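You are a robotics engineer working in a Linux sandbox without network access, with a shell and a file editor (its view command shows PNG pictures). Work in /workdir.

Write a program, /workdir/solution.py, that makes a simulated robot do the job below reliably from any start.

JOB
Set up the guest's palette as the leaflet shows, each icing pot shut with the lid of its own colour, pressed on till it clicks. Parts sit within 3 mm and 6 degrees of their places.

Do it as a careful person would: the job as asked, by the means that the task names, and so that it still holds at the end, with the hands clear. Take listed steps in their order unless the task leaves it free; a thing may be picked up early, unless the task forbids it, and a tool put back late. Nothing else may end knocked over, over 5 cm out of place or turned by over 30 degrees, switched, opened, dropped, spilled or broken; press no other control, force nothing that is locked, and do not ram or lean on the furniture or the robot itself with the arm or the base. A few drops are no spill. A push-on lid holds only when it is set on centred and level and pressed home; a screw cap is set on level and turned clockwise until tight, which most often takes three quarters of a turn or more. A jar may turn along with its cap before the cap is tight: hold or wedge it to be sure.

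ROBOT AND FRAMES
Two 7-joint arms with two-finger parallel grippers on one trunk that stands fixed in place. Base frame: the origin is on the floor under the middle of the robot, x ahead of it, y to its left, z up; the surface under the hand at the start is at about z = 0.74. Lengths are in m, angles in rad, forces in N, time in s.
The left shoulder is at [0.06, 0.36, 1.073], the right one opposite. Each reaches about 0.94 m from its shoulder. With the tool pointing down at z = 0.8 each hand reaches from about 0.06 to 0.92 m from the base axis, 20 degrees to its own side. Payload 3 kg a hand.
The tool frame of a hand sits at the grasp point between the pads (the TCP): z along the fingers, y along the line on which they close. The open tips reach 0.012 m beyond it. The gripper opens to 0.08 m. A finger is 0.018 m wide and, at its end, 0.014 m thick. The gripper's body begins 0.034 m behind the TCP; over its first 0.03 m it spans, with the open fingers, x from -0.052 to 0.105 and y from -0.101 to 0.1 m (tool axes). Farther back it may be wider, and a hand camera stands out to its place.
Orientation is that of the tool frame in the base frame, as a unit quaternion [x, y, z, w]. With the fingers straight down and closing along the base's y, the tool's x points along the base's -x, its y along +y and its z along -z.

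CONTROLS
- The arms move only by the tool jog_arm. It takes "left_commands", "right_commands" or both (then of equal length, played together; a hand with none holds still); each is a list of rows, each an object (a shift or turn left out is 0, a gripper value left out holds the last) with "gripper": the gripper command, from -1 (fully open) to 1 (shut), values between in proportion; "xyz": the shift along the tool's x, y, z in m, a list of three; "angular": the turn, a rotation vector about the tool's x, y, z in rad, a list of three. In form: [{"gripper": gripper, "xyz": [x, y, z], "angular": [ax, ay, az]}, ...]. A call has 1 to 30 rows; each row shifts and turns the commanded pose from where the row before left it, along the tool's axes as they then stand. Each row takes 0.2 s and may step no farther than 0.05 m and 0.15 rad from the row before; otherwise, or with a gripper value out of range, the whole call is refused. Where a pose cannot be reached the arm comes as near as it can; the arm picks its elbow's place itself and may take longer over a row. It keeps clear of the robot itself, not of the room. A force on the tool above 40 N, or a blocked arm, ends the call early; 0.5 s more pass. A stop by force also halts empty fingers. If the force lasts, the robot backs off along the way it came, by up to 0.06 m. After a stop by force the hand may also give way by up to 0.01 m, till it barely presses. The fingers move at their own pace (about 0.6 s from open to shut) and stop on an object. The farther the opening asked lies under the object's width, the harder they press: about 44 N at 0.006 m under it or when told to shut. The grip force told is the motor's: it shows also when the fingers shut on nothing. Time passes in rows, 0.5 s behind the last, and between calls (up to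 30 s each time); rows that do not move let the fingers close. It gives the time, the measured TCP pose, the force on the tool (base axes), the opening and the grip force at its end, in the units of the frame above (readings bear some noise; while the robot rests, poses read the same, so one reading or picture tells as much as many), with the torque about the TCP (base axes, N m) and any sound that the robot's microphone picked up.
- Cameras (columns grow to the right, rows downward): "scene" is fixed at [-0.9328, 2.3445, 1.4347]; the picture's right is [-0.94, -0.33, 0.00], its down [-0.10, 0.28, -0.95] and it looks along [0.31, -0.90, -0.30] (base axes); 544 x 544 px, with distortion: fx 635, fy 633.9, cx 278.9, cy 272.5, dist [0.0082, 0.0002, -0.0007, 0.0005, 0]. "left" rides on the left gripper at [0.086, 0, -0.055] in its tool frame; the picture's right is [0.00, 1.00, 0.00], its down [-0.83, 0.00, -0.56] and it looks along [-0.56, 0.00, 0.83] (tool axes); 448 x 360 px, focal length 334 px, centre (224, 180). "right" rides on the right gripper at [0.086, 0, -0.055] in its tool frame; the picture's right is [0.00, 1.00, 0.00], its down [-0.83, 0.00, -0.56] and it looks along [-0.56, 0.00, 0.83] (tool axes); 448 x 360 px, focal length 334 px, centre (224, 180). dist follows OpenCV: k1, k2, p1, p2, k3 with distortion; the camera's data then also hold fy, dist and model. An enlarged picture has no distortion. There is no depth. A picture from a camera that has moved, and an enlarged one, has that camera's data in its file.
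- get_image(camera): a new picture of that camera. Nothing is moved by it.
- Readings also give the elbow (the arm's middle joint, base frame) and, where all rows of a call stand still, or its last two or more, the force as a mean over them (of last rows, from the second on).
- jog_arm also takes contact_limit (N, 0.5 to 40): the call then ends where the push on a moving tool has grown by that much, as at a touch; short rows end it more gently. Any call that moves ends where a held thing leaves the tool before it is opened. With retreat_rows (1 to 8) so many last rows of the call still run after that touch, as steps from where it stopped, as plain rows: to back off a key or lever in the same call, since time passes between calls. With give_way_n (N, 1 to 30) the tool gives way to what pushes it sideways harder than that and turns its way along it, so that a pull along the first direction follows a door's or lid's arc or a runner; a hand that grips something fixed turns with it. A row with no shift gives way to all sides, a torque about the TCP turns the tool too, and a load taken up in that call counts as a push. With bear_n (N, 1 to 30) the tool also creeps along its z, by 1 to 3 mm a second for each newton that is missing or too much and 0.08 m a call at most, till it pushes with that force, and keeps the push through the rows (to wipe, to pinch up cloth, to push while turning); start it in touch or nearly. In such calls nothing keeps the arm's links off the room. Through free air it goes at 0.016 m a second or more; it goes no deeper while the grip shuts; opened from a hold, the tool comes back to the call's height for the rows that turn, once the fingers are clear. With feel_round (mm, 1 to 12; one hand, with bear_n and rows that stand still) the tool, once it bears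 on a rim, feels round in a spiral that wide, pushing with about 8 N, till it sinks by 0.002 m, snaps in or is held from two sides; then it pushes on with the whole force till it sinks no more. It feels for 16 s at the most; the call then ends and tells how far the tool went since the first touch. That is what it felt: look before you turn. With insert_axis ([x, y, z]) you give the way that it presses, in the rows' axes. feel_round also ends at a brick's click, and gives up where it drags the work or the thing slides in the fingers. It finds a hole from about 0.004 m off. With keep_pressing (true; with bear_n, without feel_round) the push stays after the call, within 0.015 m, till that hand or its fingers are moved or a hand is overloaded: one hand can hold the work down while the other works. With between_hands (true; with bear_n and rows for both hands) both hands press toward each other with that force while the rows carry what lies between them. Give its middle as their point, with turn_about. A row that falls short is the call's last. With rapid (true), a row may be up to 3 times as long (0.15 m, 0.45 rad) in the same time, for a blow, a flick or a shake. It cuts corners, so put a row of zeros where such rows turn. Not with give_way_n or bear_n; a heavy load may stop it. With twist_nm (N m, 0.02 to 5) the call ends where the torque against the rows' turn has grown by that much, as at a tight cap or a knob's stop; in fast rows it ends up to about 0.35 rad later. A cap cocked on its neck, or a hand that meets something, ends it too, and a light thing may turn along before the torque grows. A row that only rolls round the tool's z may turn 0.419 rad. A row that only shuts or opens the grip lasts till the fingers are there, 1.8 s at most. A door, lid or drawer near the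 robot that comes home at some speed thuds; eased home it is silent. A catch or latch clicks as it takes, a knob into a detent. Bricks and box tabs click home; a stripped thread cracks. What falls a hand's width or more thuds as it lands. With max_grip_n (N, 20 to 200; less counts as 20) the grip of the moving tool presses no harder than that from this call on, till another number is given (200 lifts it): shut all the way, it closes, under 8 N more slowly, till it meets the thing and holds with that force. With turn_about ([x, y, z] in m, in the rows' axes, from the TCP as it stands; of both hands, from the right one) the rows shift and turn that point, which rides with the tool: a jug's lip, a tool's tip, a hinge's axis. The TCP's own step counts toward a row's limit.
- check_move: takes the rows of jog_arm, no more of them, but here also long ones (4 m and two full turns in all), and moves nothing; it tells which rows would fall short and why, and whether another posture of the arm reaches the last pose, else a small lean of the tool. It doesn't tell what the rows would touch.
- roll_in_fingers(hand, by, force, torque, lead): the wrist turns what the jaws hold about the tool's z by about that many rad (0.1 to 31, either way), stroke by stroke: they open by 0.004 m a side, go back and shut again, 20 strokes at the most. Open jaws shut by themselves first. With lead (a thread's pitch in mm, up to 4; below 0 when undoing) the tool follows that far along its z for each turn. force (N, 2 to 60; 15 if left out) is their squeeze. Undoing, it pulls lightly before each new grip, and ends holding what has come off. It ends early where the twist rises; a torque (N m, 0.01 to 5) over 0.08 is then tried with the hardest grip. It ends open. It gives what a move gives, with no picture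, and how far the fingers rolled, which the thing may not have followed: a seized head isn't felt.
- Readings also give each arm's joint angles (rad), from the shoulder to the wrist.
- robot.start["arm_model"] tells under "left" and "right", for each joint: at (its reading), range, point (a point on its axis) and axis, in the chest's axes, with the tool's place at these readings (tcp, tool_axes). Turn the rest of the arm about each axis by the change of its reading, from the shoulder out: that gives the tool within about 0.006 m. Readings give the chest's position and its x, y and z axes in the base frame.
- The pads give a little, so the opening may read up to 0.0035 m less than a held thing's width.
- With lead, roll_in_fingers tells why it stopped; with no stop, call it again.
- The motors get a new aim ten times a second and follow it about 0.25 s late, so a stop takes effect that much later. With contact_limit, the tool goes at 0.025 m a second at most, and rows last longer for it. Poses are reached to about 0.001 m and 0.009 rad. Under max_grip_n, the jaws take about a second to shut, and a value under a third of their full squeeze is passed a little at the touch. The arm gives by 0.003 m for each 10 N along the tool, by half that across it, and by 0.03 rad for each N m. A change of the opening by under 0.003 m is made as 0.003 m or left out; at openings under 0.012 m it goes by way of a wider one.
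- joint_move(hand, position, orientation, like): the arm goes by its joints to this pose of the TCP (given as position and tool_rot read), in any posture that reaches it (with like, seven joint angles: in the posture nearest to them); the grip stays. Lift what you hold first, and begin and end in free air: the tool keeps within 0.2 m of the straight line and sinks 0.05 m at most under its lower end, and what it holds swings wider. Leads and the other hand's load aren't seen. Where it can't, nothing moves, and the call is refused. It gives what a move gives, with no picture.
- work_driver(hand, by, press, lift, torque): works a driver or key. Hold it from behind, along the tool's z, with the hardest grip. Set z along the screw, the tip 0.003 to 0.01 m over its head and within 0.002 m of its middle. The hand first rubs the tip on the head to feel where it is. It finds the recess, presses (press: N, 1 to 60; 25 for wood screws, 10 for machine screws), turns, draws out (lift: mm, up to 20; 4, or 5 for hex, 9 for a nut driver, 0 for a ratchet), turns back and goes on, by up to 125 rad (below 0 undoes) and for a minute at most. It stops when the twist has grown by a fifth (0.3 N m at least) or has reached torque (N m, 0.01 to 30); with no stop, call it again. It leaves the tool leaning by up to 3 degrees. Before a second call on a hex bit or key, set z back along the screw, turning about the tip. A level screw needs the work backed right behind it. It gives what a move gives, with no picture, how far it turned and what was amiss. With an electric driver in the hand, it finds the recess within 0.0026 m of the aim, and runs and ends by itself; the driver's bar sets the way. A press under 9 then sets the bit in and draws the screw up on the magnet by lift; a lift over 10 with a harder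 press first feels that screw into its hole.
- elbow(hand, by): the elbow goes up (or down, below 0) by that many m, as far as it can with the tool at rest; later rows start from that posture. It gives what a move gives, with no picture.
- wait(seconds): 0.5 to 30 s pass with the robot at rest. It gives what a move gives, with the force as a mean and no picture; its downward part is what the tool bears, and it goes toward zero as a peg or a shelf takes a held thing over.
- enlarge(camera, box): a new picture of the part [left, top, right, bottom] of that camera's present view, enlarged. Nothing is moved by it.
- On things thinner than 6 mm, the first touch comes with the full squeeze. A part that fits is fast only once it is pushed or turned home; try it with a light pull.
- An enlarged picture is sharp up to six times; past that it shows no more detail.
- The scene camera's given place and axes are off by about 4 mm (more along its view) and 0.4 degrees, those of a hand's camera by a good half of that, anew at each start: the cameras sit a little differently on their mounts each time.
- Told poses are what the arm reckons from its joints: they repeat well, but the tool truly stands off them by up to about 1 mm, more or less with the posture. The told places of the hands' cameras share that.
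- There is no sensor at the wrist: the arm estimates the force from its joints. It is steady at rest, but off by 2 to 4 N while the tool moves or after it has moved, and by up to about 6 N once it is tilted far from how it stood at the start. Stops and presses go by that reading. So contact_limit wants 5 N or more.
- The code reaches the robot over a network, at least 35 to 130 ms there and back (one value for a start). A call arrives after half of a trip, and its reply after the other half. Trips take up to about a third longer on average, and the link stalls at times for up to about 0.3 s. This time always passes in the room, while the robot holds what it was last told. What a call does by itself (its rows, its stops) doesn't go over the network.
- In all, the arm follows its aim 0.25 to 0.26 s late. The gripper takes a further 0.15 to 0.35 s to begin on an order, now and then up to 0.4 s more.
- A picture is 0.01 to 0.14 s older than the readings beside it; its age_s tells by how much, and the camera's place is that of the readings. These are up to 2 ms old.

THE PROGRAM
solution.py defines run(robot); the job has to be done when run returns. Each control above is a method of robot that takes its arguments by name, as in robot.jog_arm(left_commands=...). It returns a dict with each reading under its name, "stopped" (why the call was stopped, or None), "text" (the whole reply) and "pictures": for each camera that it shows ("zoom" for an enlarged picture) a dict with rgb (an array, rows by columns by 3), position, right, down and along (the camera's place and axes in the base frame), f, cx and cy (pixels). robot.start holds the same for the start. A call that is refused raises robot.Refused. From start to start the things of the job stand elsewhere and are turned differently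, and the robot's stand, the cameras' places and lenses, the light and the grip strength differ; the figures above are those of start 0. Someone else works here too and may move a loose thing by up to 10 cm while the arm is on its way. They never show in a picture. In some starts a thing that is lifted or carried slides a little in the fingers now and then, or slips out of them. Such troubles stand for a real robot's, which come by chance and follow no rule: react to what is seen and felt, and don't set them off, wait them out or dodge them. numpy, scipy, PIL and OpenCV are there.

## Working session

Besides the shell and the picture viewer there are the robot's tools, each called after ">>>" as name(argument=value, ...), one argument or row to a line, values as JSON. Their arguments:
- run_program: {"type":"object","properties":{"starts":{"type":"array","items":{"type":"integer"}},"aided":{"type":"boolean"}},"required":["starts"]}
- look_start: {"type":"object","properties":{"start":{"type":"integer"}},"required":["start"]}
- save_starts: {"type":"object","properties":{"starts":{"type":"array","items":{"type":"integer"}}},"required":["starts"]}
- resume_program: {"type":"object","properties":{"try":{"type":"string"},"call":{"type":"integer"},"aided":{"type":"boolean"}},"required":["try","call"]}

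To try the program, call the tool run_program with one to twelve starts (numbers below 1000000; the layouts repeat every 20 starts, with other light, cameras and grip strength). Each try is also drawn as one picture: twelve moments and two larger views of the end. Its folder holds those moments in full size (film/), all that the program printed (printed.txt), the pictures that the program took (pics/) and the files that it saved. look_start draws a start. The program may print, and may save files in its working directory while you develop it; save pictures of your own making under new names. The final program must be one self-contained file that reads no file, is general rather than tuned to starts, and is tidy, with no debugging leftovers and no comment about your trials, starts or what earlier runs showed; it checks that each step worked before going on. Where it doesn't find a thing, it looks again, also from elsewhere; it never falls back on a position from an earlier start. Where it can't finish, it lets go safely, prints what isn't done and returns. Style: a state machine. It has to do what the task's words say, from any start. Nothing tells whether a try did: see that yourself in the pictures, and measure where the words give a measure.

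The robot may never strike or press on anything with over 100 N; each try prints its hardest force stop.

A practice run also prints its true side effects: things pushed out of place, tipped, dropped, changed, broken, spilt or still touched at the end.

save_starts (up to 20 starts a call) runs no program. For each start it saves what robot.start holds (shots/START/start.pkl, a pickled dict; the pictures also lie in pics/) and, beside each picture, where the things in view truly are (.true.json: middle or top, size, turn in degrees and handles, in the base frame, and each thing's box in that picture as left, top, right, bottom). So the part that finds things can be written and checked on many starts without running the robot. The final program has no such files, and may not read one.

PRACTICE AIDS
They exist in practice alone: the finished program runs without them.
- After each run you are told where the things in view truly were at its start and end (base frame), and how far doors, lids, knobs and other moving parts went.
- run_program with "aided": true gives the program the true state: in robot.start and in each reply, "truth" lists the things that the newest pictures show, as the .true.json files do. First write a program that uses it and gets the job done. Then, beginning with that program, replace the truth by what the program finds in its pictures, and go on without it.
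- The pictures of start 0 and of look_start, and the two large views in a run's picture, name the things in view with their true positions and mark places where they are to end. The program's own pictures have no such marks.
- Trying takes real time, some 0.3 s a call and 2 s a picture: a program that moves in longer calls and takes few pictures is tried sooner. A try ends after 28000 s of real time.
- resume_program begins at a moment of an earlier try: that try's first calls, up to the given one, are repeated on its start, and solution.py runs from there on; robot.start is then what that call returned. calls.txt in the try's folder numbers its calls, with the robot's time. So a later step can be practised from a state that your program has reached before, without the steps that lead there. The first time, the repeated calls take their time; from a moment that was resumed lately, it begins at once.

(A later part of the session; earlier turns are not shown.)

```bash
cd /workdir && cat src/a_head.py src/b_vision.py
```

```text
"""Sets up the guest's palette: icing pots, their lids, the shakers and the brushes.

The hand cameras find every thing by fitting its known shape to the edges in the
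pictures. A state machine then takes the parts one by one in the leaflet's order.
Lengths are in m, angles in rad and forces in N, unless a name says otherwise.
"""
import collections
import enum
import itertools

import cv2
import numpy as np
from scipy import ndimage
from scipy.interpolate import CubicSpline
from scipy.spatial import cKDTree
from scipy.spatial.transform import Rotation

MM = 0.001
TABLE = 0.74
BOARD = 3.5 * MM                    # thickness of the palette
UP = np.array([0.0, 0.0, 1.0])

# The leaflet: its steps in their order, and the wells in the palette's frame (mm).
STEPS = (
    [("pot", colour) for colour in ("green", "pink", "yellow", "teal", "orange", "purple")]
    + [("lid", colour) for colour in ("teal", "orange", "purple", "green", "pink", "yellow")]
    + [("shaker", "white"), ("shaker", "black"), ("brush", "red"), ("brush", "blue")]
)
WELLS = {   # colour: x, y, outer radius, height of the rim over the table
    "yellow": (26.6, 80.7, 23.3, 14.7), "pink": (86.0, 58.5, 23.3, 14.7), "green": (120.8, 8.5, 23.3, 14.7),
    "purple": (98.1, -48.0, 23.3, 14.7), "orange": (43.1, -77.5, 23.3, 14.7), "teal": (-20.4, -82.4, 23.3, 14.7),
    "black": (39.9, 17.8, 18.5, 17.4), "white": (14.0, -29.2, 18.5, 17.4),
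    "red": (-116.8, -32.7, 11.8, 33.8), "blue": (-77.7, -62.6, 10.2, 33.8),
}
OUTLINE = (
    (151.6, 10.0), (145.3, 39.7), (124.1, 71.6), (82.4, 98.5), (30.0, 111.3), (-20.0, 112.9), (-62.3, 103.5),
    (-93.6, 86.3), (-106.8, 57.4), (-98.7, 31.8), (-89.5, 16.4), (-85.2, 3.8), (-89.4, -6.9), (-102.5, -9.2),
    (-120.1, -6.0), (-138.6, -5.6), (-148.4, -11.3), (-150.8, -22.5), (-144.0, -47.6), (-120.0, -77.0),
    (-75.7, -102.7), (-20.1, -113.0), (37.9, -107.5), (95.1, -84.8), (129.1, -55.3), (146.2, -22.3),
)
THUMB_HOLE = (
    (-12.0, 31.0), (-17.9, 18.4), (-35.0, 11.5), (-51.7, 16.3), (-57.5, 28.0), (-50.5, 40.9), (-34.0, 46.8),
    (-18.6, 42.7),
)

# Hue (degrees) and chroma in CIE Lab, white-balanced and scaled to one lightness.
TINTS = {
    "pink": (10, 38), "orange": (65, 60), "yellow": (95, 61), "green": (126, 49), "teal": (193, 33),
    "purple": (320, 44), "red": (28, 72), "blue": (281, 46), "wood": (79, 19.5), "bristle": (60, 50),
}
ICINGS = ("green", "pink", "yellow", "teal", "orange", "purple")


# ---------------------------------------------------------------- geometry

def turn(vector):
    return Rotation.from_rotvec(vector).as_matrix()


def turn_z(angle):
    return turn([0.0, 0.0, angle])


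def turn_vector(matrix):
    return Rotation.from_matrix(matrix).as_rotvec()


def length(vectors):
    return np.linalg.norm(vectors, axis=-1)


def unit(vectors):
    return vectors / (length(vectors)[..., None] + 1e-12)


def wrap(angle):
    return (angle + np.pi) % (2 * np.pi) - np.pi


def grid(*axes):
    """All combinations of the values given for each axis, one to a row."""
    return np.stack(np.meshgrid(*axes, indexing="ij"), -1).reshape(-1, len(axes))


def changed(points, changes, pivot):
    """The points after each of the changes: a turn about the pivot by change[3:], and a shift by change[:3]."""
    return (points - pivot) @ turn(-changes[:, 3:]) + pivot + changes[:, None, :3]


class Pose:
    """A rigid placement: position p and axes R."""

    def __init__(self, p=(0.0, 0.0, 0.0), R=np.eye(3)):
        self.p, self.R = np.array(p, float), np.array(R, float)

    def __matmul__(self, other):
        return Pose(self.p + self.R @ other.p, self.R @ other.R)

    def inverse(self):
        return Pose(-self.R.T @ self.p, self.R.T)

    def apply(self, points):
        return np.asarray(points) @ self.R.T + self.p

    def shifted(self, shift):
        return Pose(self.p + shift, self.R)

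    def nudged(self, change, pivot=(0.0, 0.0, 0.0)):
        """Turned about the pivot by change[3:] and shifted by change[:3], all in its own frame."""
        R = turn(change[3:])
        return self @ Pose(change[:3] + pivot - R @ pivot, R)

    def swung(self, angle, about):
        """Turned about the vertical through a point."""
        return Pose(about, turn_z(angle)) @ self.shifted(-about)

    @property
    def yaw(self):
        return np.arctan2(-self.R[0, 1], self.R[1, 1])

    @property
    def lean(self):
        return np.arccos(np.clip(self.R[2, 2], -1.0, 1.0))


# ---------------------------------------------------------------- shapes
# A shape lists the edges that show from an eye, in its own frame, as tuples of:
# points, their tangents, directions that lead out of the material, the material.

NEAR, FAR = 1, -1


def rim(eye, centre, radius, height, half, material, outward=(1, 0), count=40):
    """The near or far half of a circle round z; outward leads out of the material, by radius and by height."""
    angle = np.linspace(0, 2 * np.pi, count, endpoint=False)
    radial = np.c_[np.cos(angle), np.sin(angle), np.zeros(count)]
    points = np.r_[centre, height] + radius * radial
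    keep = half * np.sum(radial * (eye - points), 1) >= 0
    return points[keep], np.cross(UP, radial[keep]), outward[0] * radial[keep] + outward[1] * UP, material


def flanks(eye, centre, low, high, material, sign=1):
    """Both silhouette lines of a cone between low and high, each a (radius, height)."""
    toward = eye[:2] - centre
    share = np.linspace(0.1, 0.9, max(2, int((high[1] - low[1]) / (3 * MM))))[:, None]
    radius, height = ((1 - share) * low + share * np.array(high)).T
    slope = (high[0] - low[0]) / (high[1] - low[1])
    cosine = (low[0] + slope * (eye[2] - low[1])) / (length(toward) + 1e-9)
    if abs(cosine) > 0.9:
        return np.zeros((0, 3)), np.zeros((0, 3)), np.zeros((0, 3)), material
    angle = np.arctan2(toward[1], toward[0]) + np.repeat([1, -1], len(share)) * np.arccos(cosine)
    radial = np.c_[np.cos(angle), np.sin(angle), np.zeros(len(angle))]
    points = np.r_[centre, 0.0] + np.tile(radius, 2)[:, None] * radial + np.tile(height, 2)[:, None] * UP
    return points, UP + slope * radial, sign * radial, material


def closed_curve(knots_mm, spacing):
    """Points and tangents of the smooth level curve through the knots."""
    knots = np.array(knots_mm + knots_mm[:1]) * MM
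    run = np.r_[0, np.cumsum(length(np.diff(knots, axis=0)))]
    spline = CubicSpline(run, np.c_[knots, np.full(len(knots), BOARD)], bc_type="periodic")
    at = np.arange(0, run[-1], spacing)
    return spline(at), unit(spline(at, 1))


class Thing:
    """Something on the table. Its origin is under its middle; if held, its pose is in the tool frame."""

    kind = colour = None
    radius = girth = height = 0.0       # girth is the radius of its main body
    heart = 0.0                         # the height of the middle of what shows its colour
    sunk = 0.0                          # how much of it is hidden where it stands at first
    width = grip_at = squeeze = 0.0     # how it is gripped: the opening, the height on it and the force
    other_grips = ()    # in mm: where it may be gripped if it has fallen (height, width)
    steady = 0.0        # it rights itself if it is let go leaning so far
    ends_at = ()        # in mm: its bottom (radius, height, -1) and its top (radius, height, 1)
    sides_at = ()       # in mm: its flanks ((radius, height), (radius, height))

    def __init__(self, colour=None, pose=None):
        self.colour, self.pose = colour, pose
        self.holder, self.taken, self.seated = None, False, False
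        self.yaw = 0.0      # which way its x points while it stands; the pictures don't tell

    def __str__(self):
        return f"{self.colour} {self.kind}"

    def ring(self, eye, radius_mm, height_mm, half, outward):
        return rim(eye, np.zeros(2), radius_mm * MM, height_mm * MM, half, self.colour, outward,
                   40 if radius_mm > 10 else 20)

    def edges(self, eye, standing):
        return ([self.ring(eye, r, z, -end * np.sign(eye[2] - z * MM), (1, end)) for r, z, end in self.ends_at]
                + [flanks(eye, np.zeros(2), *np.array(side) * MM, self.colour) for side in self.sides_at])

    def facing(self, pose, view, height):
        """The pixel of the point of its side, at that height, that faces the camera."""
        eye = pose.inverse().apply(view.camera.p)
        return view.project(pose.apply([self.girth * unit(eye * [1, 1, 0]) + UP * height]))

    def is_reversed(self, pose, views):
        """Whether its top is where the pose has its bottom, as far as its edges can't tell."""
        return False

    def reversed(self, pose):
        return pose.nudged(np.array([0, 0, 0, 0, np.pi, 0]), UP * self.heart)

    def points(self):
        """Points all over it, in its own frame."""
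        angles = np.linspace(0, 2 * np.pi, 12, endpoint=False)
        ring = self.girth * np.c_[np.cos(angles), np.sin(angles), np.zeros(12)]
        return np.vstack([ring + UP * z for z in np.linspace(0, self.height, 5)] + [np.zeros((1, 3))])

    def columns(self):
        """Upright cylinders (x, y, radius, bottom, top) that stand in for the thing."""
        pose = self.holder.pose @ self.pose if self.holder else self.pose
        if pose.lean < 0.2:
            x, y, _ = pose.apply(UP * self.height / 2)
            return [(x, y, self.radius, pose.p[2], pose.p[2] + self.height)]
        middles = pose.apply(np.linspace(0.15, 0.85, 8)[:, None] * UP * self.height)
        return [(x, y, self.radius, z - self.radius, z + self.radius) for x, y, z in middles]


class Pot(Thing):
    kind, radius, girth, height, heart = "pot", 20 * MM, 20 * MM, 34 * MM, 16 * MM
    width, grip_at, squeeze = 39.3 * MM, 29 * MM, 25
    other_grips, steady = ((22, 39.3), (29, 39.3), (14, 39.3), (7, 39.3)), 0.5
    ends_at = ((19.5, 0.5, -1),)
    sides_at = (((19.8, 2), (19.8, 20)),)

    def edges(self, eye, standing):
        """Seen from steeply above, the glossy wall mirrors the table, and only the icing shows its colour."""
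        icing = [self.ring(eye, 18.6, 34, NEAR, (1, 0)), self.ring(eye, 18.5, 30.5, FAR, (1, 0))]
        wall = [self.ring(eye, 20, 27, NEAR, (0, 1)), *super().edges(eye, standing)]
        aside = length(eye[:2])
        return icing * int(eye[2] - self.height > 0.3 * aside) + wall * int(aside > 0.55 * eye[2])


class Lid(Thing):
    kind, radius, girth, height, heart = "lid", 23 * MM, 23 * MM, 11 * MM, 5.5 * MM
    width, grip_at, squeeze = 45.6 * MM, 6.3 * MM, 40
    other_grips, steady = ((5.5, 45.6),), 0.5
    ends_at = ((23, 0, -1), (22.5, 11, 1))
    sides_at = (((23, 0), (23, 10)),)

    def is_reversed(self, pose, views):
        return pose.lean > np.pi / 2


class Shaker(Thing):
    kind, radius, girth, height, heart = "shaker", 15.5 * MM, 15.2 * MM, 60 * MM, 30 * MM
    width, grip_at, squeeze = 30.4 * MM, 52 * MM, 25
    other_grips, steady = ((50, 30.4), (36, 29.6), (22, 29.6), (9, 29.6)), 0.2

    def __init__(self, colour):
        super().__init__(colour)
        wall = 1.0 if colour == "black" else 0.0        # dark sprinkles show better than the glass round them
        self.ends_at = ((15 - wall, 1.5 * wall, -1), (15.4, 60, 1))
        self.sides_at = (((15 - wall, 3), (15 - wall, 46)), ((15.5, 48), (15.5, 59)))

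    def edges(self, eye, standing):
        """Having no hue of its own, it is known by any kind of edge."""
        top = [self.ring(eye, 15.4, 60, NEAR, (1, 0))] * int(eye[2] > self.height + 0.3 * length(eye[:2]))
        return [(*edge[:3], None) for edge in super().edges(eye, standing) + top]

    def is_reversed(self, pose, views):
        """Sprinkles show through its body, but not through its cap."""
        if abs(pose.R[2, 2]) > 0.85:
            return pose.lean > np.pi / 2
        foot, cap = (np.median([sample(view.speckle(), self.facing(pose, view, height + shift))
                                for view in views for shift in (-MM, 0, MM)]) for height in (7 * MM, 53 * MM))
        return cap > foot


class Brush(Thing):
    kind, sunk = "brush", 29 * MM
    collar = ()         # in mm: where the ferrule hides the handle (radius, height)

    def edges(self, eye, standing):
        """Standing, it shows no colour from above."""
        edges = super().edges(eye, standing) + [self.ring(eye, *self.sides_at[-1][1], NEAR, (0, 1))]
        if not standing:
            return edges
        edges.append(self.ring(eye, self.girth / MM, self.sunk / MM, NEAR, (1, 0)))
        lowest = self.sunk if length(eye[:2]) > 0.3 * (eye[2] - self.sunk) else self.height
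        return [(*[column[edge[0][:, 2] >= lowest] for column in edge[:3]], edge[3]) for edge in edges]

    def is_reversed(self, pose, views):
        tufts = [each.apply([UP * (self.height - 11 * MM)]) for each in (pose, self.reversed(pose))]
        here, there = (np.median([sample(view.unlike("bristle"), view.project(tuft)) for view in views])
                       for tuft in tufts)
        return there < here

    def hold_in(self, view):
        """How it sits in the fingers, from where the smooth handle ends in the view, below and above."""
        toward = unit((self.pose.inverse() @ view.hand.mount).p * [1, 1, 0])
        ends = np.array([self.ends_at[0][:2], self.collar]) @ [toward, UP] * MM
        changes = grid([0], [0], np.arange(-100, 41) * 0.25 * MM, [0], np.arange(-75, 76) * 0.004, [0])
        pose, pivot = view.tool @ self.pose, UP * self.grip_at
        start = view.project(pose.apply(self.girth * toward + UP * self.heart))
        pixels = view.project(pose.apply(changed(ends, changes, pivot)))
        cost = (changes != 0) @ [0, 0, 30, 0, 55, 0] + (changes[:, 2] / (8 * MM)) ** 2 + (changes[:, 4] / 0.08) ** 2
        for index, end in enumerate(view.project(pose.apply(ends))):
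            found = view.first_edge(start, unit(end - start), self.colour)
            if found is not None:
                cost += length(pixels[:, index] - found) ** 2
        return self.pose.nudged(changes[cost.argmin()], pivot) if cost.min() < 130 else self.pose


class FlatBrush(Brush):
    """Its blade lies along its x."""

    radius, girth, height, heart = 10 * MM, 7.3 * MM, 125 * MM, 42 * MM
    width, grip_at, squeeze = 8.2 * MM, 98 * MM, 30
    other_grips = ((66, 13.8), (56, 13.8), (46, 13.8), (32, 13.6), (20, 13.2), (8, 12.6))
    collar, ends_at = (4.6, 80), ((5.5, 0.3, -1),)
    sides_at = (((7.0, 4), (7.0, 66)), ((7.0, 66), (4.6, 84)))


class RoundBrush(Brush):
    radius, girth, height, heart = 6 * MM, 5.9 * MM, 138 * MM, 49 * MM
    width, grip_at, squeeze = 7.7 * MM, 109 * MM, 30
    other_grips = ((109, 7.7), (74, 11), (60, 11), (46, 11), (32, 11), (20, 11), (8, 11))
    collar, ends_at = (4.1, 98), ((4.4, 0.3, -1),)
    sides_at = (((5.6, 4), (5.6, 72)), ((5.6, 72), (4.1, 98)))


class Palette(Thing):
    kind, radius = "palette", 150 * MM
    border = [np.vstack(pair) for pair in zip(closed_curve(OUTLINE, 7 * MM), closed_curve(THUMB_HOLE, 7 * MM))]

    def __init__(self):
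< truncated lines 332-384 >
... 0.8 * pixels.max(1)) & (value > 0.6 * np.percentile(value, 90))
    return np.median(pixels[grey], 0) if grey.sum() > 100 else np.full(3, np.percentile(value, 80))


class View:
    """A picture of a hand camera, with the state of the hand that took it."""

    def __init__(self, picture, hand, white=None):
        self.hand, self.opening = hand, hand.opening
        self.tool = camera_pose(picture) @ hand.told_mount.inverse()
        self.f, self.middle = picture["f"], np.array([picture["cx"], picture["cy"]]) - 0.5
        self.rgb = np.asarray(picture["rgb"])
        self.size = np.array(self.rgb.shape[1::-1])
        self.white = white_of(self.rgb) if white is None else white
        balanced = np.clip(self.rgb / self.white * 0.75, 0, 1).astype(np.float32)
        lab = cv2.cvtColor(cv2.GaussianBlur(balanced, (0, 0), 0.6), cv2.COLOR_RGB2Lab)
        self.light = lab[..., 0]
        self.tint = (lab[..., 1] + 1j * lab[..., 2]) * 86 / (np.maximum(self.light, 15) + 16)
        self.maps = {}

    @property
    def camera(self):
        return self.tool @ self.hand.mount

    def unlike(self, material):
        """How unlike the material each pixel looks: about 0 on it and 1 on something else."""
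        if material not in self.maps:
            if material is None:
                self.maps[material] = 2 * np.log(self.light + 3) + 1j * np.abs(self.tint) / 20
            else:
                hue, chroma = TINTS[material]
                ratio = self.tint * np.exp(-1j * np.radians(hue)) / chroma
                excess = ratio.real - 1
                self.maps[material] = np.hypot(np.where(excess > 0, 0.5, 1) * excess, 1.6 * ratio.imag)
        return self.maps[material]

    def speckle(self):
        """How much the lightness varies round each pixel, in the direction in which it varies least."""
        light = np.log(self.light + 10)
        fine = light - cv2.GaussianBlur(light, (0, 0), 1.5)
        down, right = np.gradient(fine)
        a, b, c = (cv2.GaussianBlur(product, (0, 0), 1.5) for product in (down * down, down * right, right * right))
        return np.sqrt(np.maximum((a + c) / 2 - np.hypot((a - c) / 2, b), 0))

    def patches(self, colour):
        """Which pixels look like a part of that colour; the white shaker is known by its sprinkles."""
        if colour == "black":
            return (self.light < 32) & (np.abs(self.tint) < 15)
        if colour == "white":
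            speckle = self.speckle()
            return (self.light > 40) & (np.abs(self.tint) < 12) & (speckle > 3.3 * np.median(speckle))
        return self.unlike(colour) < 0.45

    def first_edge(self, start, way, colour):
        """The pixel at which a patch of that colour ends, on the way from a pixel in it; None if it doesn't show."""
        line = start + np.arange(0, 200, 0.5)[:, None] * way
        line = line[np.all((line > 2) & (line < self.size - 3), 1)]
        strip = line[:, None] + np.arange(-2, 3)[:, None] * [way[1], -way[0]]
        unlike, anything = (sample(self.unlike(material), strip).mean(1) for material in (colour, None))
        if len(line) < 20 or unlike[0] > 0.6:
            return None
        change = np.hypot(*(np.abs(ndimage.gaussian_filter1d(profile, 2.0, order=1)) for profile in (unlike, anything)))
        peaks = np.flatnonzero((change > 0.11) & (change == ndimage.maximum_filter1d(change, 9)))
        return line[peaks[0]] if len(peaks) else None

    def grain(self, blur):
        """How the lightness and the tint change down the picture, evened out, and how strongly in all."""
        channels = np.dstack([np.log(self.light + 5), self.tint.real / 100, self.tint.imag / 100])
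        slopes = np.gradient(cv2.GaussianBlur(channels, (0, 0), sigmaX=1.3, sigmaY=0.6), axis=0)
        slopes /= np.hypot(length(slopes), 0.03)[..., None]
        return cv2.GaussianBlur(np.dstack([slopes, 1.5 * length(slopes) ** 2]).astype(np.float32), (0, 0), blur)

    def pixels(self, in_camera):
        return self.middle + self.f * in_camera[..., :2] / np.maximum(in_camera[..., 2:], 0.01)

    def project(self, points):
        return self.pixels(self.camera.inverse().apply(points))

    def on_level(self, pixels, z):
        """Where the rays through the pixels meet the level z."""
        camera, flat = self.camera, (np.asarray(pixels, float) - self.middle) / self.f
        rays = np.concatenate([flat, np.ones_like(flat[..., :1])], -1) @ camera.R.T
        return camera.p + rays * (z - camera.p[2]) / np.minimum(rays[..., 2:], -0.05)

    def from_above(self, image, corner, cell, shape, z):
        """The image laid on the level z, as a map whose rows go along x, and where it is seen."""
        points = grid(*[corner[i] + cell * np.arange(shape[i]) for i in (0, 1)], [z])
        pixels = self.project(points).astype(np.float32).reshape(*shape, 2)
        laid = cv2.remap(image.astype(np.float32), pixels[..., 0], pixels[..., 1], cv2.INTER_LINEAR)
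        return laid, self.shows(points).reshape(shape)

    def shows(self, points, columns=()):
        """Which points are in the picture, and hidden neither by the fingers nor by the columns."""
        pixels = self.project(points)
        seen = np.all((pixels > 2) & (pixels < self.size - 3), 1)
        eye, local = self.hand.mount.p, self.tool.inverse().apply(points)
        for x in (11 * MM, -11 * MM):
            share = (x - eye[0]) / np.minimum(local[:, 0] - eye[0], -1e-6)
            _, y, z = (eye + share[:, None] * (local - eye)).T
            beside = np.abs(y) - self.opening / 2
            seen &= ~((share < 1) & (z < 14 * MM) & (beside > -1.5 * MM) & (beside < 22 * MM - 0.4 * z))
        rays = self.camera.p - points
        for x, y, radius, bottom, top in columns:
            ends = np.clip((np.array([bottom, top]) - points[:, 2:]) / np.maximum(rays[:, 2:], 1e-6), 0, 1)
            offset = np.array([x, y]) - points[:, :2]
            nearest = np.sum(offset * rays[:, :2], 1) / (np.sum(rays[:, :2] ** 2, 1) + 1e-12)
            nearest = np.clip(nearest, ends[:, 0], ends[:, 1])
            seen &= (ends[:, 0] == ends[:, 1]) | (length(offset - nearest[:, None] * rays[:, :2]) > radius)
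        return seen


# ---------------------------------------------------------------- fitting shapes to pictures

class Outline:
    """The edges of a thing that one view should show."""

    def __init__(self, thing, pose, view, columns):
        self.view = view
        self.tool = Pose() if thing.holder else view.tool       # in the frame of the thing's pose
        self.in_camera = in_camera = (self.tool @ view.hand.mount).inverse() @ pose
        edges = thing.edges(in_camera.inverse().p, pose.lean < 0.3)
        self.material = edges[0][3]
        points, tangents, outward = (np.vstack([edge[i] for edge in edges]) for i in range(3))
        placed = view.camera @ in_camera
        seen = view.shows(placed.apply(points + outward * MM), columns) & view.shows(placed.apply(points), columns)
        self.points, tangents, outward = points[seen], tangents[seen], outward[seen]
        self.at = view.pixels(in_camera.apply(self.points))
        along = view.pixels(in_camera.apply(self.points + tangents * MM)) - self.at
        out = view.pixels(in_camera.apply(self.points + outward * MM)) - self.at
        self.normals = unit(np.c_[along[:, 1], -along[:, 0]])
        self.normals *= np.sign(np.sum(self.normals * out, 1))[:, None]
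        self.scale = view.f / max(np.median(in_camera.apply(self.points)[:, 2]), 0.05) if seen.any() else 0.0

    def contrast(self, pixels, step):
        """How clearly the material ends at each of the pixels, from 0 to 1."""
        image = self.view.unlike(self.material)
        inner, outer = (sample(image, pixels + side * step * self.normals) for side in (-1, 1))
        if self.material is None:
            return np.clip(np.abs(outer - inner) / 0.5, 0, 1)
        return np.clip((outer - inner) / 0.5, 0, 1) * np.clip(2 - inner / 0.4, 0, 1)

    def find(self, window):
        """The nearest good edge along each normal: its pixel, and whether there is one."""
        reach = window * self.scale + 1.5
        steps = np.arange(-reach - 3, reach + 3.01, 0.5)
        profile = sample(self.view.unlike(self.material), self.at[:, None] + self.normals[:, None] * steps[:, None])
        rise = ndimage.gaussian_filter1d(profile, 2.0, axis=1, order=1)
        if self.material is None:
            rise, inside = np.abs(rise), 1
        else:
            inside = np.clip(2.2 - np.roll(profile, 5, 1) / 0.4, 0, 1)
        merit = np.minimum(rise, 0.1 + 0.2 * rise) * inside
        peak = (rise >= np.roll(rise, 1, 1)) & (rise > np.roll(rise, -1, 1)) & (np.abs(steps) <= reach)
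        merit = merit * peak * np.exp(-0.5 * (steps / reach) ** 2)
        row, best = np.arange(len(rise)), np.clip(merit.argmax(1), 1, len(steps) - 2)
        before, top, after = (rise[row, best + i] for i in (-1, 0, 1))
        offset = steps[best] + 0.25 * (before - after) / np.minimum(before - 2 * top + after, -1e-9)
        found = merit[row, best] > 0.02
        return self.at + self.normals * np.where(found, offset, 0)[:, None], found


def outlines(thing, pose, views, columns):
    return [line for line in (Outline(thing, pose, view, columns) for view in views) if len(line.points) >= 8]


def rate_changes(thing, pose, views, changes, step, columns):
    """For each change of the pose, how much the views speak for it. The changes lie a step apart."""
    pivot, scores = UP * thing.grip_at, -1e-3 * length(changes)
    for line in outlines(thing, pose, views, columns):
        pixels = line.view.pixels(line.in_camera.apply(changed(line.points, changes, pivot)))
        scores += np.sum(line.contrast(pixels, max(1.5, 0.7 * step * line.scale)) - 0.4, 1)
    return scores


def search(thing, pose, views, changes, step, columns=()):
    """The best of the poses that differ from the given one by one of the changes."""
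    return pose.nudged(changes[rate_changes(thing, pose, views, changes, step, columns).argmax()], UP * thing.grip_at)


def fit(thing, pose, views, spread, windows, columns=(), mount_spread=None):
    """Refines a pose, which may change by about the spread, with edges looked for in shrinking windows.

    With a mount_spread, the mount of the camera that took the views is refined along with it.
    """
    start, pivot = pose, UP * thing.grip_at
    hand = views[0].hand
    mount, calibrating = hand.mount, mount_spread is not None
    spread = np.r_[spread, mount_spread] if calibrating else np.array(spread)
    change, free = np.zeros(len(spread)), np.flatnonzero(spread)

    def misses(change, measured):
        moved, errors = start.nudged(change[:6], pivot), []
        for line, pixels, found in measured:
            on_tool = mount.nudged(change[6:]) if calibrating else line.view.hand.mount
            at = line.view.pixels(((line.tool @ on_tool).inverse() @ moved).apply(line.points))
            errors.append(np.sum((at - pixels) * line.normals, 1)[found] / (0.5 + 0.15 * MM * line.scale))
        return np.concatenate(errors)

    for window in windows:
        measured = [(line, *line.find(window)) for line in outlines(thing, pose, views, columns)]
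        if sum(found.sum() for _, _, found in measured) < 6:
            break
        for _ in range(3):
            errors = misses(change, measured)
            slopes = np.array([misses(change + 1e-5 * np.eye(len(change))[i], measured) - errors for i in free]).T
            slopes *= 1e5
            weights = 1 / (1 + (errors / max(0.7 * window / MM, 0.7)) ** 2) ** 2
            change[free] -= np.linalg.solve(slopes.T @ (slopes * weights[:, None]) + np.diag(spread[free] ** -2.0),
                                            slopes.T @ (weights * errors) + change[free] / spread[free] ** 2)
        pose = start.nudged(change[:6], pivot)
        if calibrating:
            hand.mount = mount.nudged(change[6:])
    return pose


def support(thing, pose, views, columns=(), slack=0.8 * MM):
    """The share of a thing's edges that the views show where the pose puts them, and how many were tried."""
    hits = [np.zeros(0, bool)]
    for line in outlines(thing, pose, views, columns):
        pixels, found = line.find(slack)
        hits.append(found & (length(pixels - line.at) < slack * line.scale + 0.7))
    hits = np.concatenate(hits)
    return hits.sum() / max(len(hits), 1), len(hits)


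class Likeness:
    """How a part looked in the fingers when it was gripped, to tell later how it has slid."""

    def __init__(self, part, view, columns):
        self.view, self.hold, self.pivot = view, part.pose, UP * part.grip_at
        camera, margin = part.pose.inverse() @ view.hand.mount, 0.7 * MM
        pixels = grid(np.arange(0, view.size[0], round(part.girth / (2.5 * MM))), np.arange(view.size[1]))
        rays = np.c_[(pixels - view.middle) / view.f, np.ones(len(pixels))] @ camera.R.T
        flat = np.sum(rays[:, :2] ** 2, 1)
        nearest = -rays[:, :2] @ camera.p[:2] / flat
        room = ((part.girth + margin) ** 2 - length(camera.p[:2] + nearest[:, None] * rays[:, :2]) ** 2) / flat
        ends = (np.array([part.sunk - margin, part.height + margin]) - camera.p[2]) / (rays[:, 2:] + 1e-9)
        enter = np.maximum(nearest - np.sqrt(np.abs(room)), ends.min(1))
        points = camera.p + enter[:, None] * rays
        seen = (room > 0) & (enter < np.minimum(nearest + np.sqrt(np.abs(room)), ends.max(1)))
        seen &= (np.abs(points[:, 1]) < 0.85 * part.girth) & view.shows((view.tool @ part.pose).apply(points), columns)
        self.points, self.pixels = points[seen], pixels[seen]

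    def match(self, view, changes, blur):
        """For each change of the hold, how well the view agrees with it, up to 1."""
        def described(view, pixels):
            grain = cv2.remap(view.grain(blur), pixels.astype(np.float32), None, cv2.INTER_LINEAR)
            return unit((grain - grain.mean(1, keepdims=True)).reshape(len(pixels), -1))

        pixels = view.pixels((view.hand.mount.inverse() @ self.hold).apply(changed(self.points, changes, self.pivot)))
        return described(view, pixels) @ described(self.view, self.pixels[None])[0]

    def hold_in(self, view):
        """The part's hold in the view."""
        if len(self.points) < 100:
            return self.hold
        changes = grid([0], [0], np.arange(-24, 9) * MM, [0], np.arange(-16, 17) * 0.025, [0])
        best = changes[np.argmax(self.match(view, changes, 2.0))]
        for step, blur in ((MM, 1.5), (0.5 * MM, 1.0), (0.2 * MM, 0.6)):
            steps = np.arange(-3, 4) * step
            changes = best + grid(steps, [0], steps, [0], steps * 15, [0])
            scores = self.match(view, changes, blur) - 0.015 * np.abs(changes[:, 0]) / MM
            best = changes[scores.argmax()]
        kept = self.match(view, np.zeros((1, 6)), 0.6)[0]
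        return self.hold.nudged(best, self.pivot) if scores.max() > kept + 0.08 else self.hold
```

```bash
cd /workdir && sed -n 200,262p src/b_vision.py; cat src/c_find.py src/d_stereo.py
```

```text
class Palette(Thing):
    kind, radius = "palette", 150 * MM
    border = [np.vstack(pair) for pair in zip(closed_curve(OUTLINE, 7 * MM), closed_curve(THUMB_HOLE, 7 * MM))]

    def __init__(self):
        super().__init__("wooden")
        self.filled = set()
        free = cv2.fillPoly(np.ones((501, 501), np.uint8), [np.rint(OUTLINE).astype(np.int32) + 250], 0)
        self.outside = cv2.distanceTransform(free, cv2.DIST_L2, 5)

    def edges(self, eye, standing):
        points, tangents = self.border
        outward = np.cross(tangents, UP)
        clean = np.sum(outward * (eye - points), 1) < 0
        edges = [(points[clean], tangents[clean], outward[clean], "wood")]
        for colour, well in WELLS.items():
            x, y, outer, top = np.array(well) * MM
            middle = np.array([x, y])
            edges.append(rim(eye, middle, outer, BOARD, NEAR, "wood", (-1, 0), 28))
            edges.append(flanks(eye, middle, (outer, BOARD), (outer, top), "wood", -1))
            if colour not in self.filled:
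                edges.append(rim(eye, middle, outer, top, FAR, "wood", (-1, 0), 28))
        return edges

    def well(self, colour):
        """The middle of a well's floor, with the palette's axes."""
        return self.pose @ Pose([WELLS[colour][0] * MM, WELLS[colour][1] * MM, BOARD])

    def columns(self):
        return [(*self.well(colour).p[:2], well[2] * MM, TABLE, TABLE + well[3] * MM)
                for colour, well in WELLS.items()]

    def gap(self, points):
        """How far the points lie outside the palette's outline, seen from above."""
        return sample(self.outside, self.pose.inverse().apply(points)[..., :2] / MM + 250) * MM


def make_part(kind, colour):
    brush = FlatBrush if colour == "red" else RoundBrush
    return {"pot": Pot, "lid": Lid, "shaker": Shaker, "brush": brush}[kind](colour)


# ---------------------------------------------------------------- pictures

def camera_pose(picture):
    axes = np.array([picture["right"], picture["down"], picture["along"]], float).T
    return Pose(picture["position"], Rotation.from_matrix(axes).as_matrix())


def sample(image, pixels):
    return ndimage.map_coordinates(image, [pixels[..., 1], pixels[..., 0]], order=1, mode="nearest")


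def white_of(rgb):
    """The colour of the bright, nearly grey things in a picture."""
    pixels = rgb[::4, ::4].reshape(-1, 3) + 1.0
    value = pixels.mean(1)
    grey = (pixels.min(1) > 0.8 * pixels.max(1)) & (value > 0.6 * np.percentile(value, 90))
    return np.median(pixels[grey], 0) if grey.sum() > 100 else np.full(3, np.percentile(value, 80))


# ---------------------------------------------------------------- finding things

WORK_CORNER, WORK_SIZE = np.array([0.15, -0.8]), np.array([0.95, 1.5])     # the part of the table that is searched
CLOSE_WINDOWS = (2 * MM, MM, 0.7 * MM)


def shifts(reach, step):
    """Level shifts up to the reach, as changes of a pose."""
    steps = np.arange(-reach, reach + step / 2, step)
    return grid(steps, steps, [0], [0], [0], [0])


def spot_palette(palette, views, columns=()):
    """Looks for the palette's outline all over the table, at every turn; gives its pose or None."""
    cell, half = 4 * MM, 45
    shape = tuple((WORK_SIZE / cell).astype(int))
    votes, counts = np.zeros(shape, np.float32), np.zeros(shape, np.float32)
    for view in views:
        wood, seen = view.from_above(view.unlike("wood") < 0.45, WORK_CORNER, cell, shape, TABLE + BOARD)
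        votes += (2 * wood - 1) * seen
        counts += seen
    votes /= np.maximum(counts, 1)
    best = (-np.inf, None)
    for yaw in np.radians(np.arange(0, 360, 4)):
        def drawn(knots):
            corners = (np.array(knots) * MM @ turn_z(yaw)[:2, :2].T / cell + half)[:, ::-1]
            return cv2.fillPoly(np.zeros((2 * half + 1,) * 2, np.float32), [np.rint(corners).astype(np.int32)], 1)
        board = drawn(OUTLINE) - drawn(THUMB_HOLE)
        scores = cv2.filter2D(votes, -1, 2 * board - cv2.dilate(board, np.ones((11, 11))))
        if scores.max() > best[0]:
            place = WORK_CORNER + cell * np.array(np.unravel_index(scores.argmax(), shape))
            best = (scores.max(), Pose([*place, TABLE], turn_z(yaw)))
    steps = np.arange(-8, 9, 2) * MM
    pose = search(palette, best[1], views, grid(steps, steps, [0], [0], [0], np.arange(-4, 5) * 0.02), 3 * MM, columns)
    pose = fit(palette, pose, views, (0.02, 0.02, 0, 0, 0, 0.1), (5 * MM, 3 * MM), columns)
    share, count = support(palette, pose, views, columns, 3 * MM)
    return pose if share > 0.55 and count > 100 else None


def blob_places(part, view, z):
    """Where patches of the part's colour and about its size would stand."""
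    mask = cv2.morphologyEx((view.unlike(part.colour) < 0.42).astype(np.uint8), cv2.MORPH_OPEN, np.ones((3, 3)))
    _, _, boxes, middles = cv2.connectedComponentsWithStats(mask)
    level = z + {"pot": 26 * MM, "lid": 8 * MM, "brush": 58 * MM}[part.kind]
    places = view.on_level(middles[1:], level)
    areas = boxes[1:, cv2.CC_STAT_AREA] * (length(places - view.camera.p) / view.f / MM) ** 2
    least, most = (60, 1600) if part.kind == "brush" else (500, 5000)
    inside = np.all((places[:, :2] > WORK_CORNER) & (places[:, :2] < WORK_CORNER + WORK_SIZE), 1)
    return [place[:2] for place in places[(areas > least) & (areas < most) & inside]]


def hole_pattern(angle):
    """A shaker's top at a cell a mm: six dark holes, with zero mean and unit length."""
    cells = grid(np.arange(-12, 13), np.arange(-12, 13)) @ [1, 1j]
    holes = 8 * np.exp(1j * (angle + np.arange(6) * np.pi / 3))
    pattern = -np.exp(-np.abs(cells[:, None] - holes) ** 2 / 4).sum(1)
    disc = np.abs(cells) < 12.3
    return unit((pattern - pattern[disc].mean()) * disc).reshape(25, 25).astype(np.float32)


def cap_likeness(shaker, view, corner, shape, z):
    """How much each mm of a level map looks like the middle of the shaker's cap, up to 1."""
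    light, seen = view.from_above(view.light, corner, MM, shape, z + shaker.height)
    disc = (hole_pattern(0) != 0).astype(np.float32)
    mean = cv2.filter2D(light, -1, disc / disc.sum())
    energy = cv2.filter2D(light ** 2, -1, disc) - disc.sum() * mean ** 2
    sign, plausible = (1, mean > 45) if shaker.colour == "white" else (-1, mean < 40)
    match = np.max([cv2.filter2D(light, -1, sign * hole_pattern(a)) for a in np.radians(np.arange(0, 60, 10))], 0)
    whole = cv2.erode(seen.astype(np.uint8), disc.astype(np.uint8)) > 0
    return match / np.sqrt(np.maximum(energy, 0) + disc.sum()) * plausible * whole


def cap_places(shaker, view, z):
    corners = view.on_level(grid([0, view.size[0]], [0, view.size[1]]), z + shaker.height)[:, :2]
    low = np.maximum(corners.min(0), WORK_CORNER)
    shape = tuple(((np.minimum(corners.max(0), WORK_CORNER + WORK_SIZE) - low) / MM).astype(int))
    if min(shape) < 30:
        return []
    likeness = cap_likeness(shaker, view, low, shape, z)
    return list(low + MM * np.argwhere((likeness > 0.6) & (likeness == ndimage.maximum_filter(likeness, 21))))


def check_cap(shaker, place, z, views, columns, reach):
    half = int(reach / MM) + 14
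    corner, places, tried = np.array(place) - half * MM, [], 0
    for view in views:
        if view.shows(np.r_[place, z + shaker.height] + grid([-0.012, 0.012], [-0.012, 0.012], [0]), columns).all():
            likeness, tried = cap_likeness(shaker, view, corner, (2 * half + 1,) * 2, z)[13:-13, 13:-13], tried + 1
            if likeness.max() > 0.55:
                peak = np.maximum(likeness - 0.8 * likeness.max(), 0)
                places.append(corner + MM * (np.array(ndimage.center_of_mass(peak)) + 13))
    if not places:
        return None, 0.0
    place = np.median(places, 0)
    agreeing = np.sum(length(np.array(places) - place) < 3 * MM)
    return (Pose([*place, z]), agreeing) if agreeing >= 0.5 * tried else (None, 0.0)


def cap_in_space(shaker, place, views, levels):
    """The pose of a shaker that stands near the place at any height, if most views show its cap there."""
    corner, heights = np.array(place) - 35 * MM, TABLE + np.arange(0, 45) * MM
    maps = np.array([[cap_likeness(shaker, view, corner, (71, 71), z) for view in views] for z in heights])
    scores = np.sort(maps, 1)[:, -2:].mean(1) + 0.3 * maps.mean(1)
    level, *cell = np.unravel_index(scores.argmax(), scores.shape)
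    z = min([*levels, heights[level]], key=lambda z: abs(z - heights[level]) - 2.5 * MM * (z in levels))
    return Pose([*(corner + MM * np.array(cell)), z]) if scores.max() > 0.8 else None


def check_standing(part, place, z, views, columns, reach):
    """Fits the part upright on the level z, within reach of the place; gives its pose or None, and the evidence."""
    if part.kind == "shaker":
        return check_cap(part, place, z, views, columns, reach)
    pose = search(part, Pose([*place, z]), views, shifts(reach, 2 * MM), 2 * MM, columns)
    lean, slack = (0.02, 1.4 * MM) if part.kind == "brush" else (0, 0.8 * MM)
    pose = fit(part, pose, views, (0.02, 0.02, 0, lean, lean, 0), (2.5 * MM, 1.5 * MM, MM), columns)
    share, count = support(part, pose, views, columns, slack)
    return (pose, share * count) if share > 0.6 and count >= 25 else (None, 0.0)


def spot_standing(part, z, views, columns):
    """Looks for the part in all that the views show; gives its best pose or None."""
    places = []
    for view in views:
        for place in (cap_places(part, view, z) if part.kind == "shaker" else blob_places(part, view, z)):
            if all(length(place - known) > 8 * MM for known in places):
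                places.append(place)
    reach = {"shaker": 4 * MM, "brush": 20 * MM}.get(part.kind, 12 * MM)
    checked = [check_standing(part, place, z, views, columns, reach) for place in places]
    return max(checked, key=lambda result: result[1], default=(None, 0.0))[0]


def lumps(part, views, around, known):
    """The middles of the lumps in space that look like the part in all views, and are none of the known things."""
    cell, shape = 3 * MM, (170, 170)
    corner, levels = around[:2] - cell * shape[0] / 2, TABLE + cell * np.arange(1, 24)
    votes, counts = np.zeros((2, *shape, len(levels)))
    for view in views:
        patches = view.patches(part.colour)
        for level, z in enumerate(levels):
            laid, seen = view.from_above(patches, corner, cell, shape, z)
            votes[..., level] += laid * seen
            counts[..., level] += seen
    solid = ndimage.uniform_filter(votes / np.maximum(counts, 2), 1 if part.kind == "brush" else 3) > 0.75
    points = np.argwhere(solid) * cell + [*corner, levels[0]]
    solid[solid] = gap_to_columns(points, known) > 2 * MM
    labels, count = ndimage.label(solid)
    sizes = np.bincount(labels.ravel(), minlength=2)[1:]
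    largest = [label for label in np.argsort(-sizes)[:4] + 1 if sizes[label - 1] >= 50]
    return [np.array(middle) * cell + [*corner, levels[0]] for middle in ndimage.center_of_mass(solid, labels, largest)]


def pose_along(part, heart, axis):
    """The pose that puts the part's heart at that point and its axis that way, with its y level."""
    axes = turn_z(np.arctan2(axis[1], axis[0])) @ turn([0.0, np.arccos(np.clip(axis[2], -1, 1)), 0.0])
    return Pose(heart - part.heart * axes[:, 2], axes)


def fit_freely(part, pose, views, columns, reach):
    windows = (reach, (reach + MM) / 2, 1.5 * MM, MM)
    return fit(part, pose, views, (0.02, 0.02, 0.02, 0.3, 0.3, 0), windows, columns)


def evidence(part, pose, views, columns):
    """How much the views speak for the part in that pose: above 0 if they show it."""
    share, count = support(part, pose, views, columns)
    return (share - 0.55) * np.sqrt(count) if count >= 40 else -1.0


def pose_near(part, heart, views, columns):
    """The pose in which the part, lying any way round that point, fits the views best, and the evidence."""
    count = 400 if part.kind == "brush" else 150
    z, angle = np.linspace(1, -1, count), 2.39996 * np.arange(count)
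    axes = np.c_[np.sqrt(1 - z * z) * np.cos(angle), np.sqrt(1 - z * z) * np.sin(angle), z]
    steps = np.arange(-2, 3) * 3.5 * MM
    changes, guesses = grid(steps, steps, steps, [0], [0], [0]), []
    for axis in axes:
        pose = pose_along(part, heart, axis)
        scores = rate_changes(part, pose, views, changes, 3.5 * MM, columns)
        guesses.append((scores.max(), pose.nudged(changes[scores.argmax()])))
    guesses.sort(key=lambda guess: -guess[0])
    poses = [fit_freely(part, pose, views, columns, 4 * MM) for _, pose in guesses[:10]]
    pose = max(poses, key=lambda pose: evidence(part, pose, views, columns))
    if part.is_reversed(pose, views):
        pose = fit_freely(part, part.reversed(pose), views, columns, 3 * MM)
    return pose, evidence(part, pose, views, columns)


def identify(part, heart, views, columns, levels):
    """The part's pose from close views, or None. If it may stand upright on one of the levels, it does."""
    if part.kind == "shaker" and (pose := cap_in_space(part, heart[:2], views, levels)):
        return pose
    pose, weight = pose_near(part, heart, views, columns)
    for z in levels:
        upright = fit(part, Pose([*pose.apply(UP * part.heart)[:2], z]), views, (0.02, 0.02, 0, 0, 0, 0),
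                      (4 * MM, *CLOSE_WINDOWS), columns)
        bonus = 0.7 * (pose.lean > 0)
        if evidence(part, upright, views, columns) + bonus > weight and pose.lean < 0.4:
            pose, weight = upright, evidence(part, upright, views, columns)
    return pose if weight > 2 else None


def raised_points(views):
    """Points above the table that the first view and all the others, taken close by, agree on."""
    def box(image):
        return cv2.blur(image, (7, 7))

    def standard(image):
        mean = box(image)
        return mean, np.sqrt(np.maximum(box(image * image) - mean * mean, 0))

    def usable(view):
        pixels = grid(np.arange(0, view.size[1], 4), np.arange(0, view.size[0], 4))[:, ::-1]
        ahead = view.camera.apply(np.c_[(pixels - view.middle) / view.f, np.ones(len(pixels))] * 0.3)
        free = view.shows(ahead).reshape(-1, len(range(0, view.size[0], 4))).astype(np.uint8)
        return cv2.resize(cv2.erode(free, np.ones((3, 3))), tuple(view.size), interpolation=cv2.INTER_NEAREST)

    first, size = views[0], tuple(views[0].size)
    mean, contrast = standard(first.light)
    corners = (grid([0.3, 0.7], [0.3, 0.7]) * first.size).astype(np.float32)
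    drop = first.camera.p[2] - TABLE
    levels = first.camera.p[2] - 1 / np.linspace(1 / (drop + 0.85), 1 / (drop - 0.29), 150)
    scores = np.ones((len(levels), *first.light.shape), np.float32)
    for other in views[1:]:
        free = usable(other)
        for score, z in zip(scores, levels):
            warp = cv2.getPerspectiveTransform(other.project(first.on_level(corners, z)).astype(np.float32), corners)
            light = cv2.warpPerspective(other.light, warp, size)
            its_mean, its_contrast = standard(light)
            match = (box(light * first.light) - mean * its_mean) / (contrast * its_contrast + 0.5)
            np.minimum(score, match * cv2.warpPerspective(free, warp, size, flags=cv2.INTER_NEAREST), out=score)
    best, top = scores.argmax(0), scores.max(0)
    scores[np.abs(np.arange(len(levels))[:, None, None] - best) <= 3] = -1
    good = (top > 0.85) & (1 - scores.max(0) > 2 * (1 - top)) & (contrast > 2) & (usable(first) > 0)
    good &= (levels[best] > TABLE + 15 * MM) & (best < len(levels) - 1)
    patches = np.where(good, best + 1, 0).astype(np.int16)
    cv2.filterSpeckles(patches, 0, 25, 1)
    rows, cols = np.nonzero(patches)
    return first.on_level(np.c_[cols, rows], levels[best[rows, cols], None])
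```

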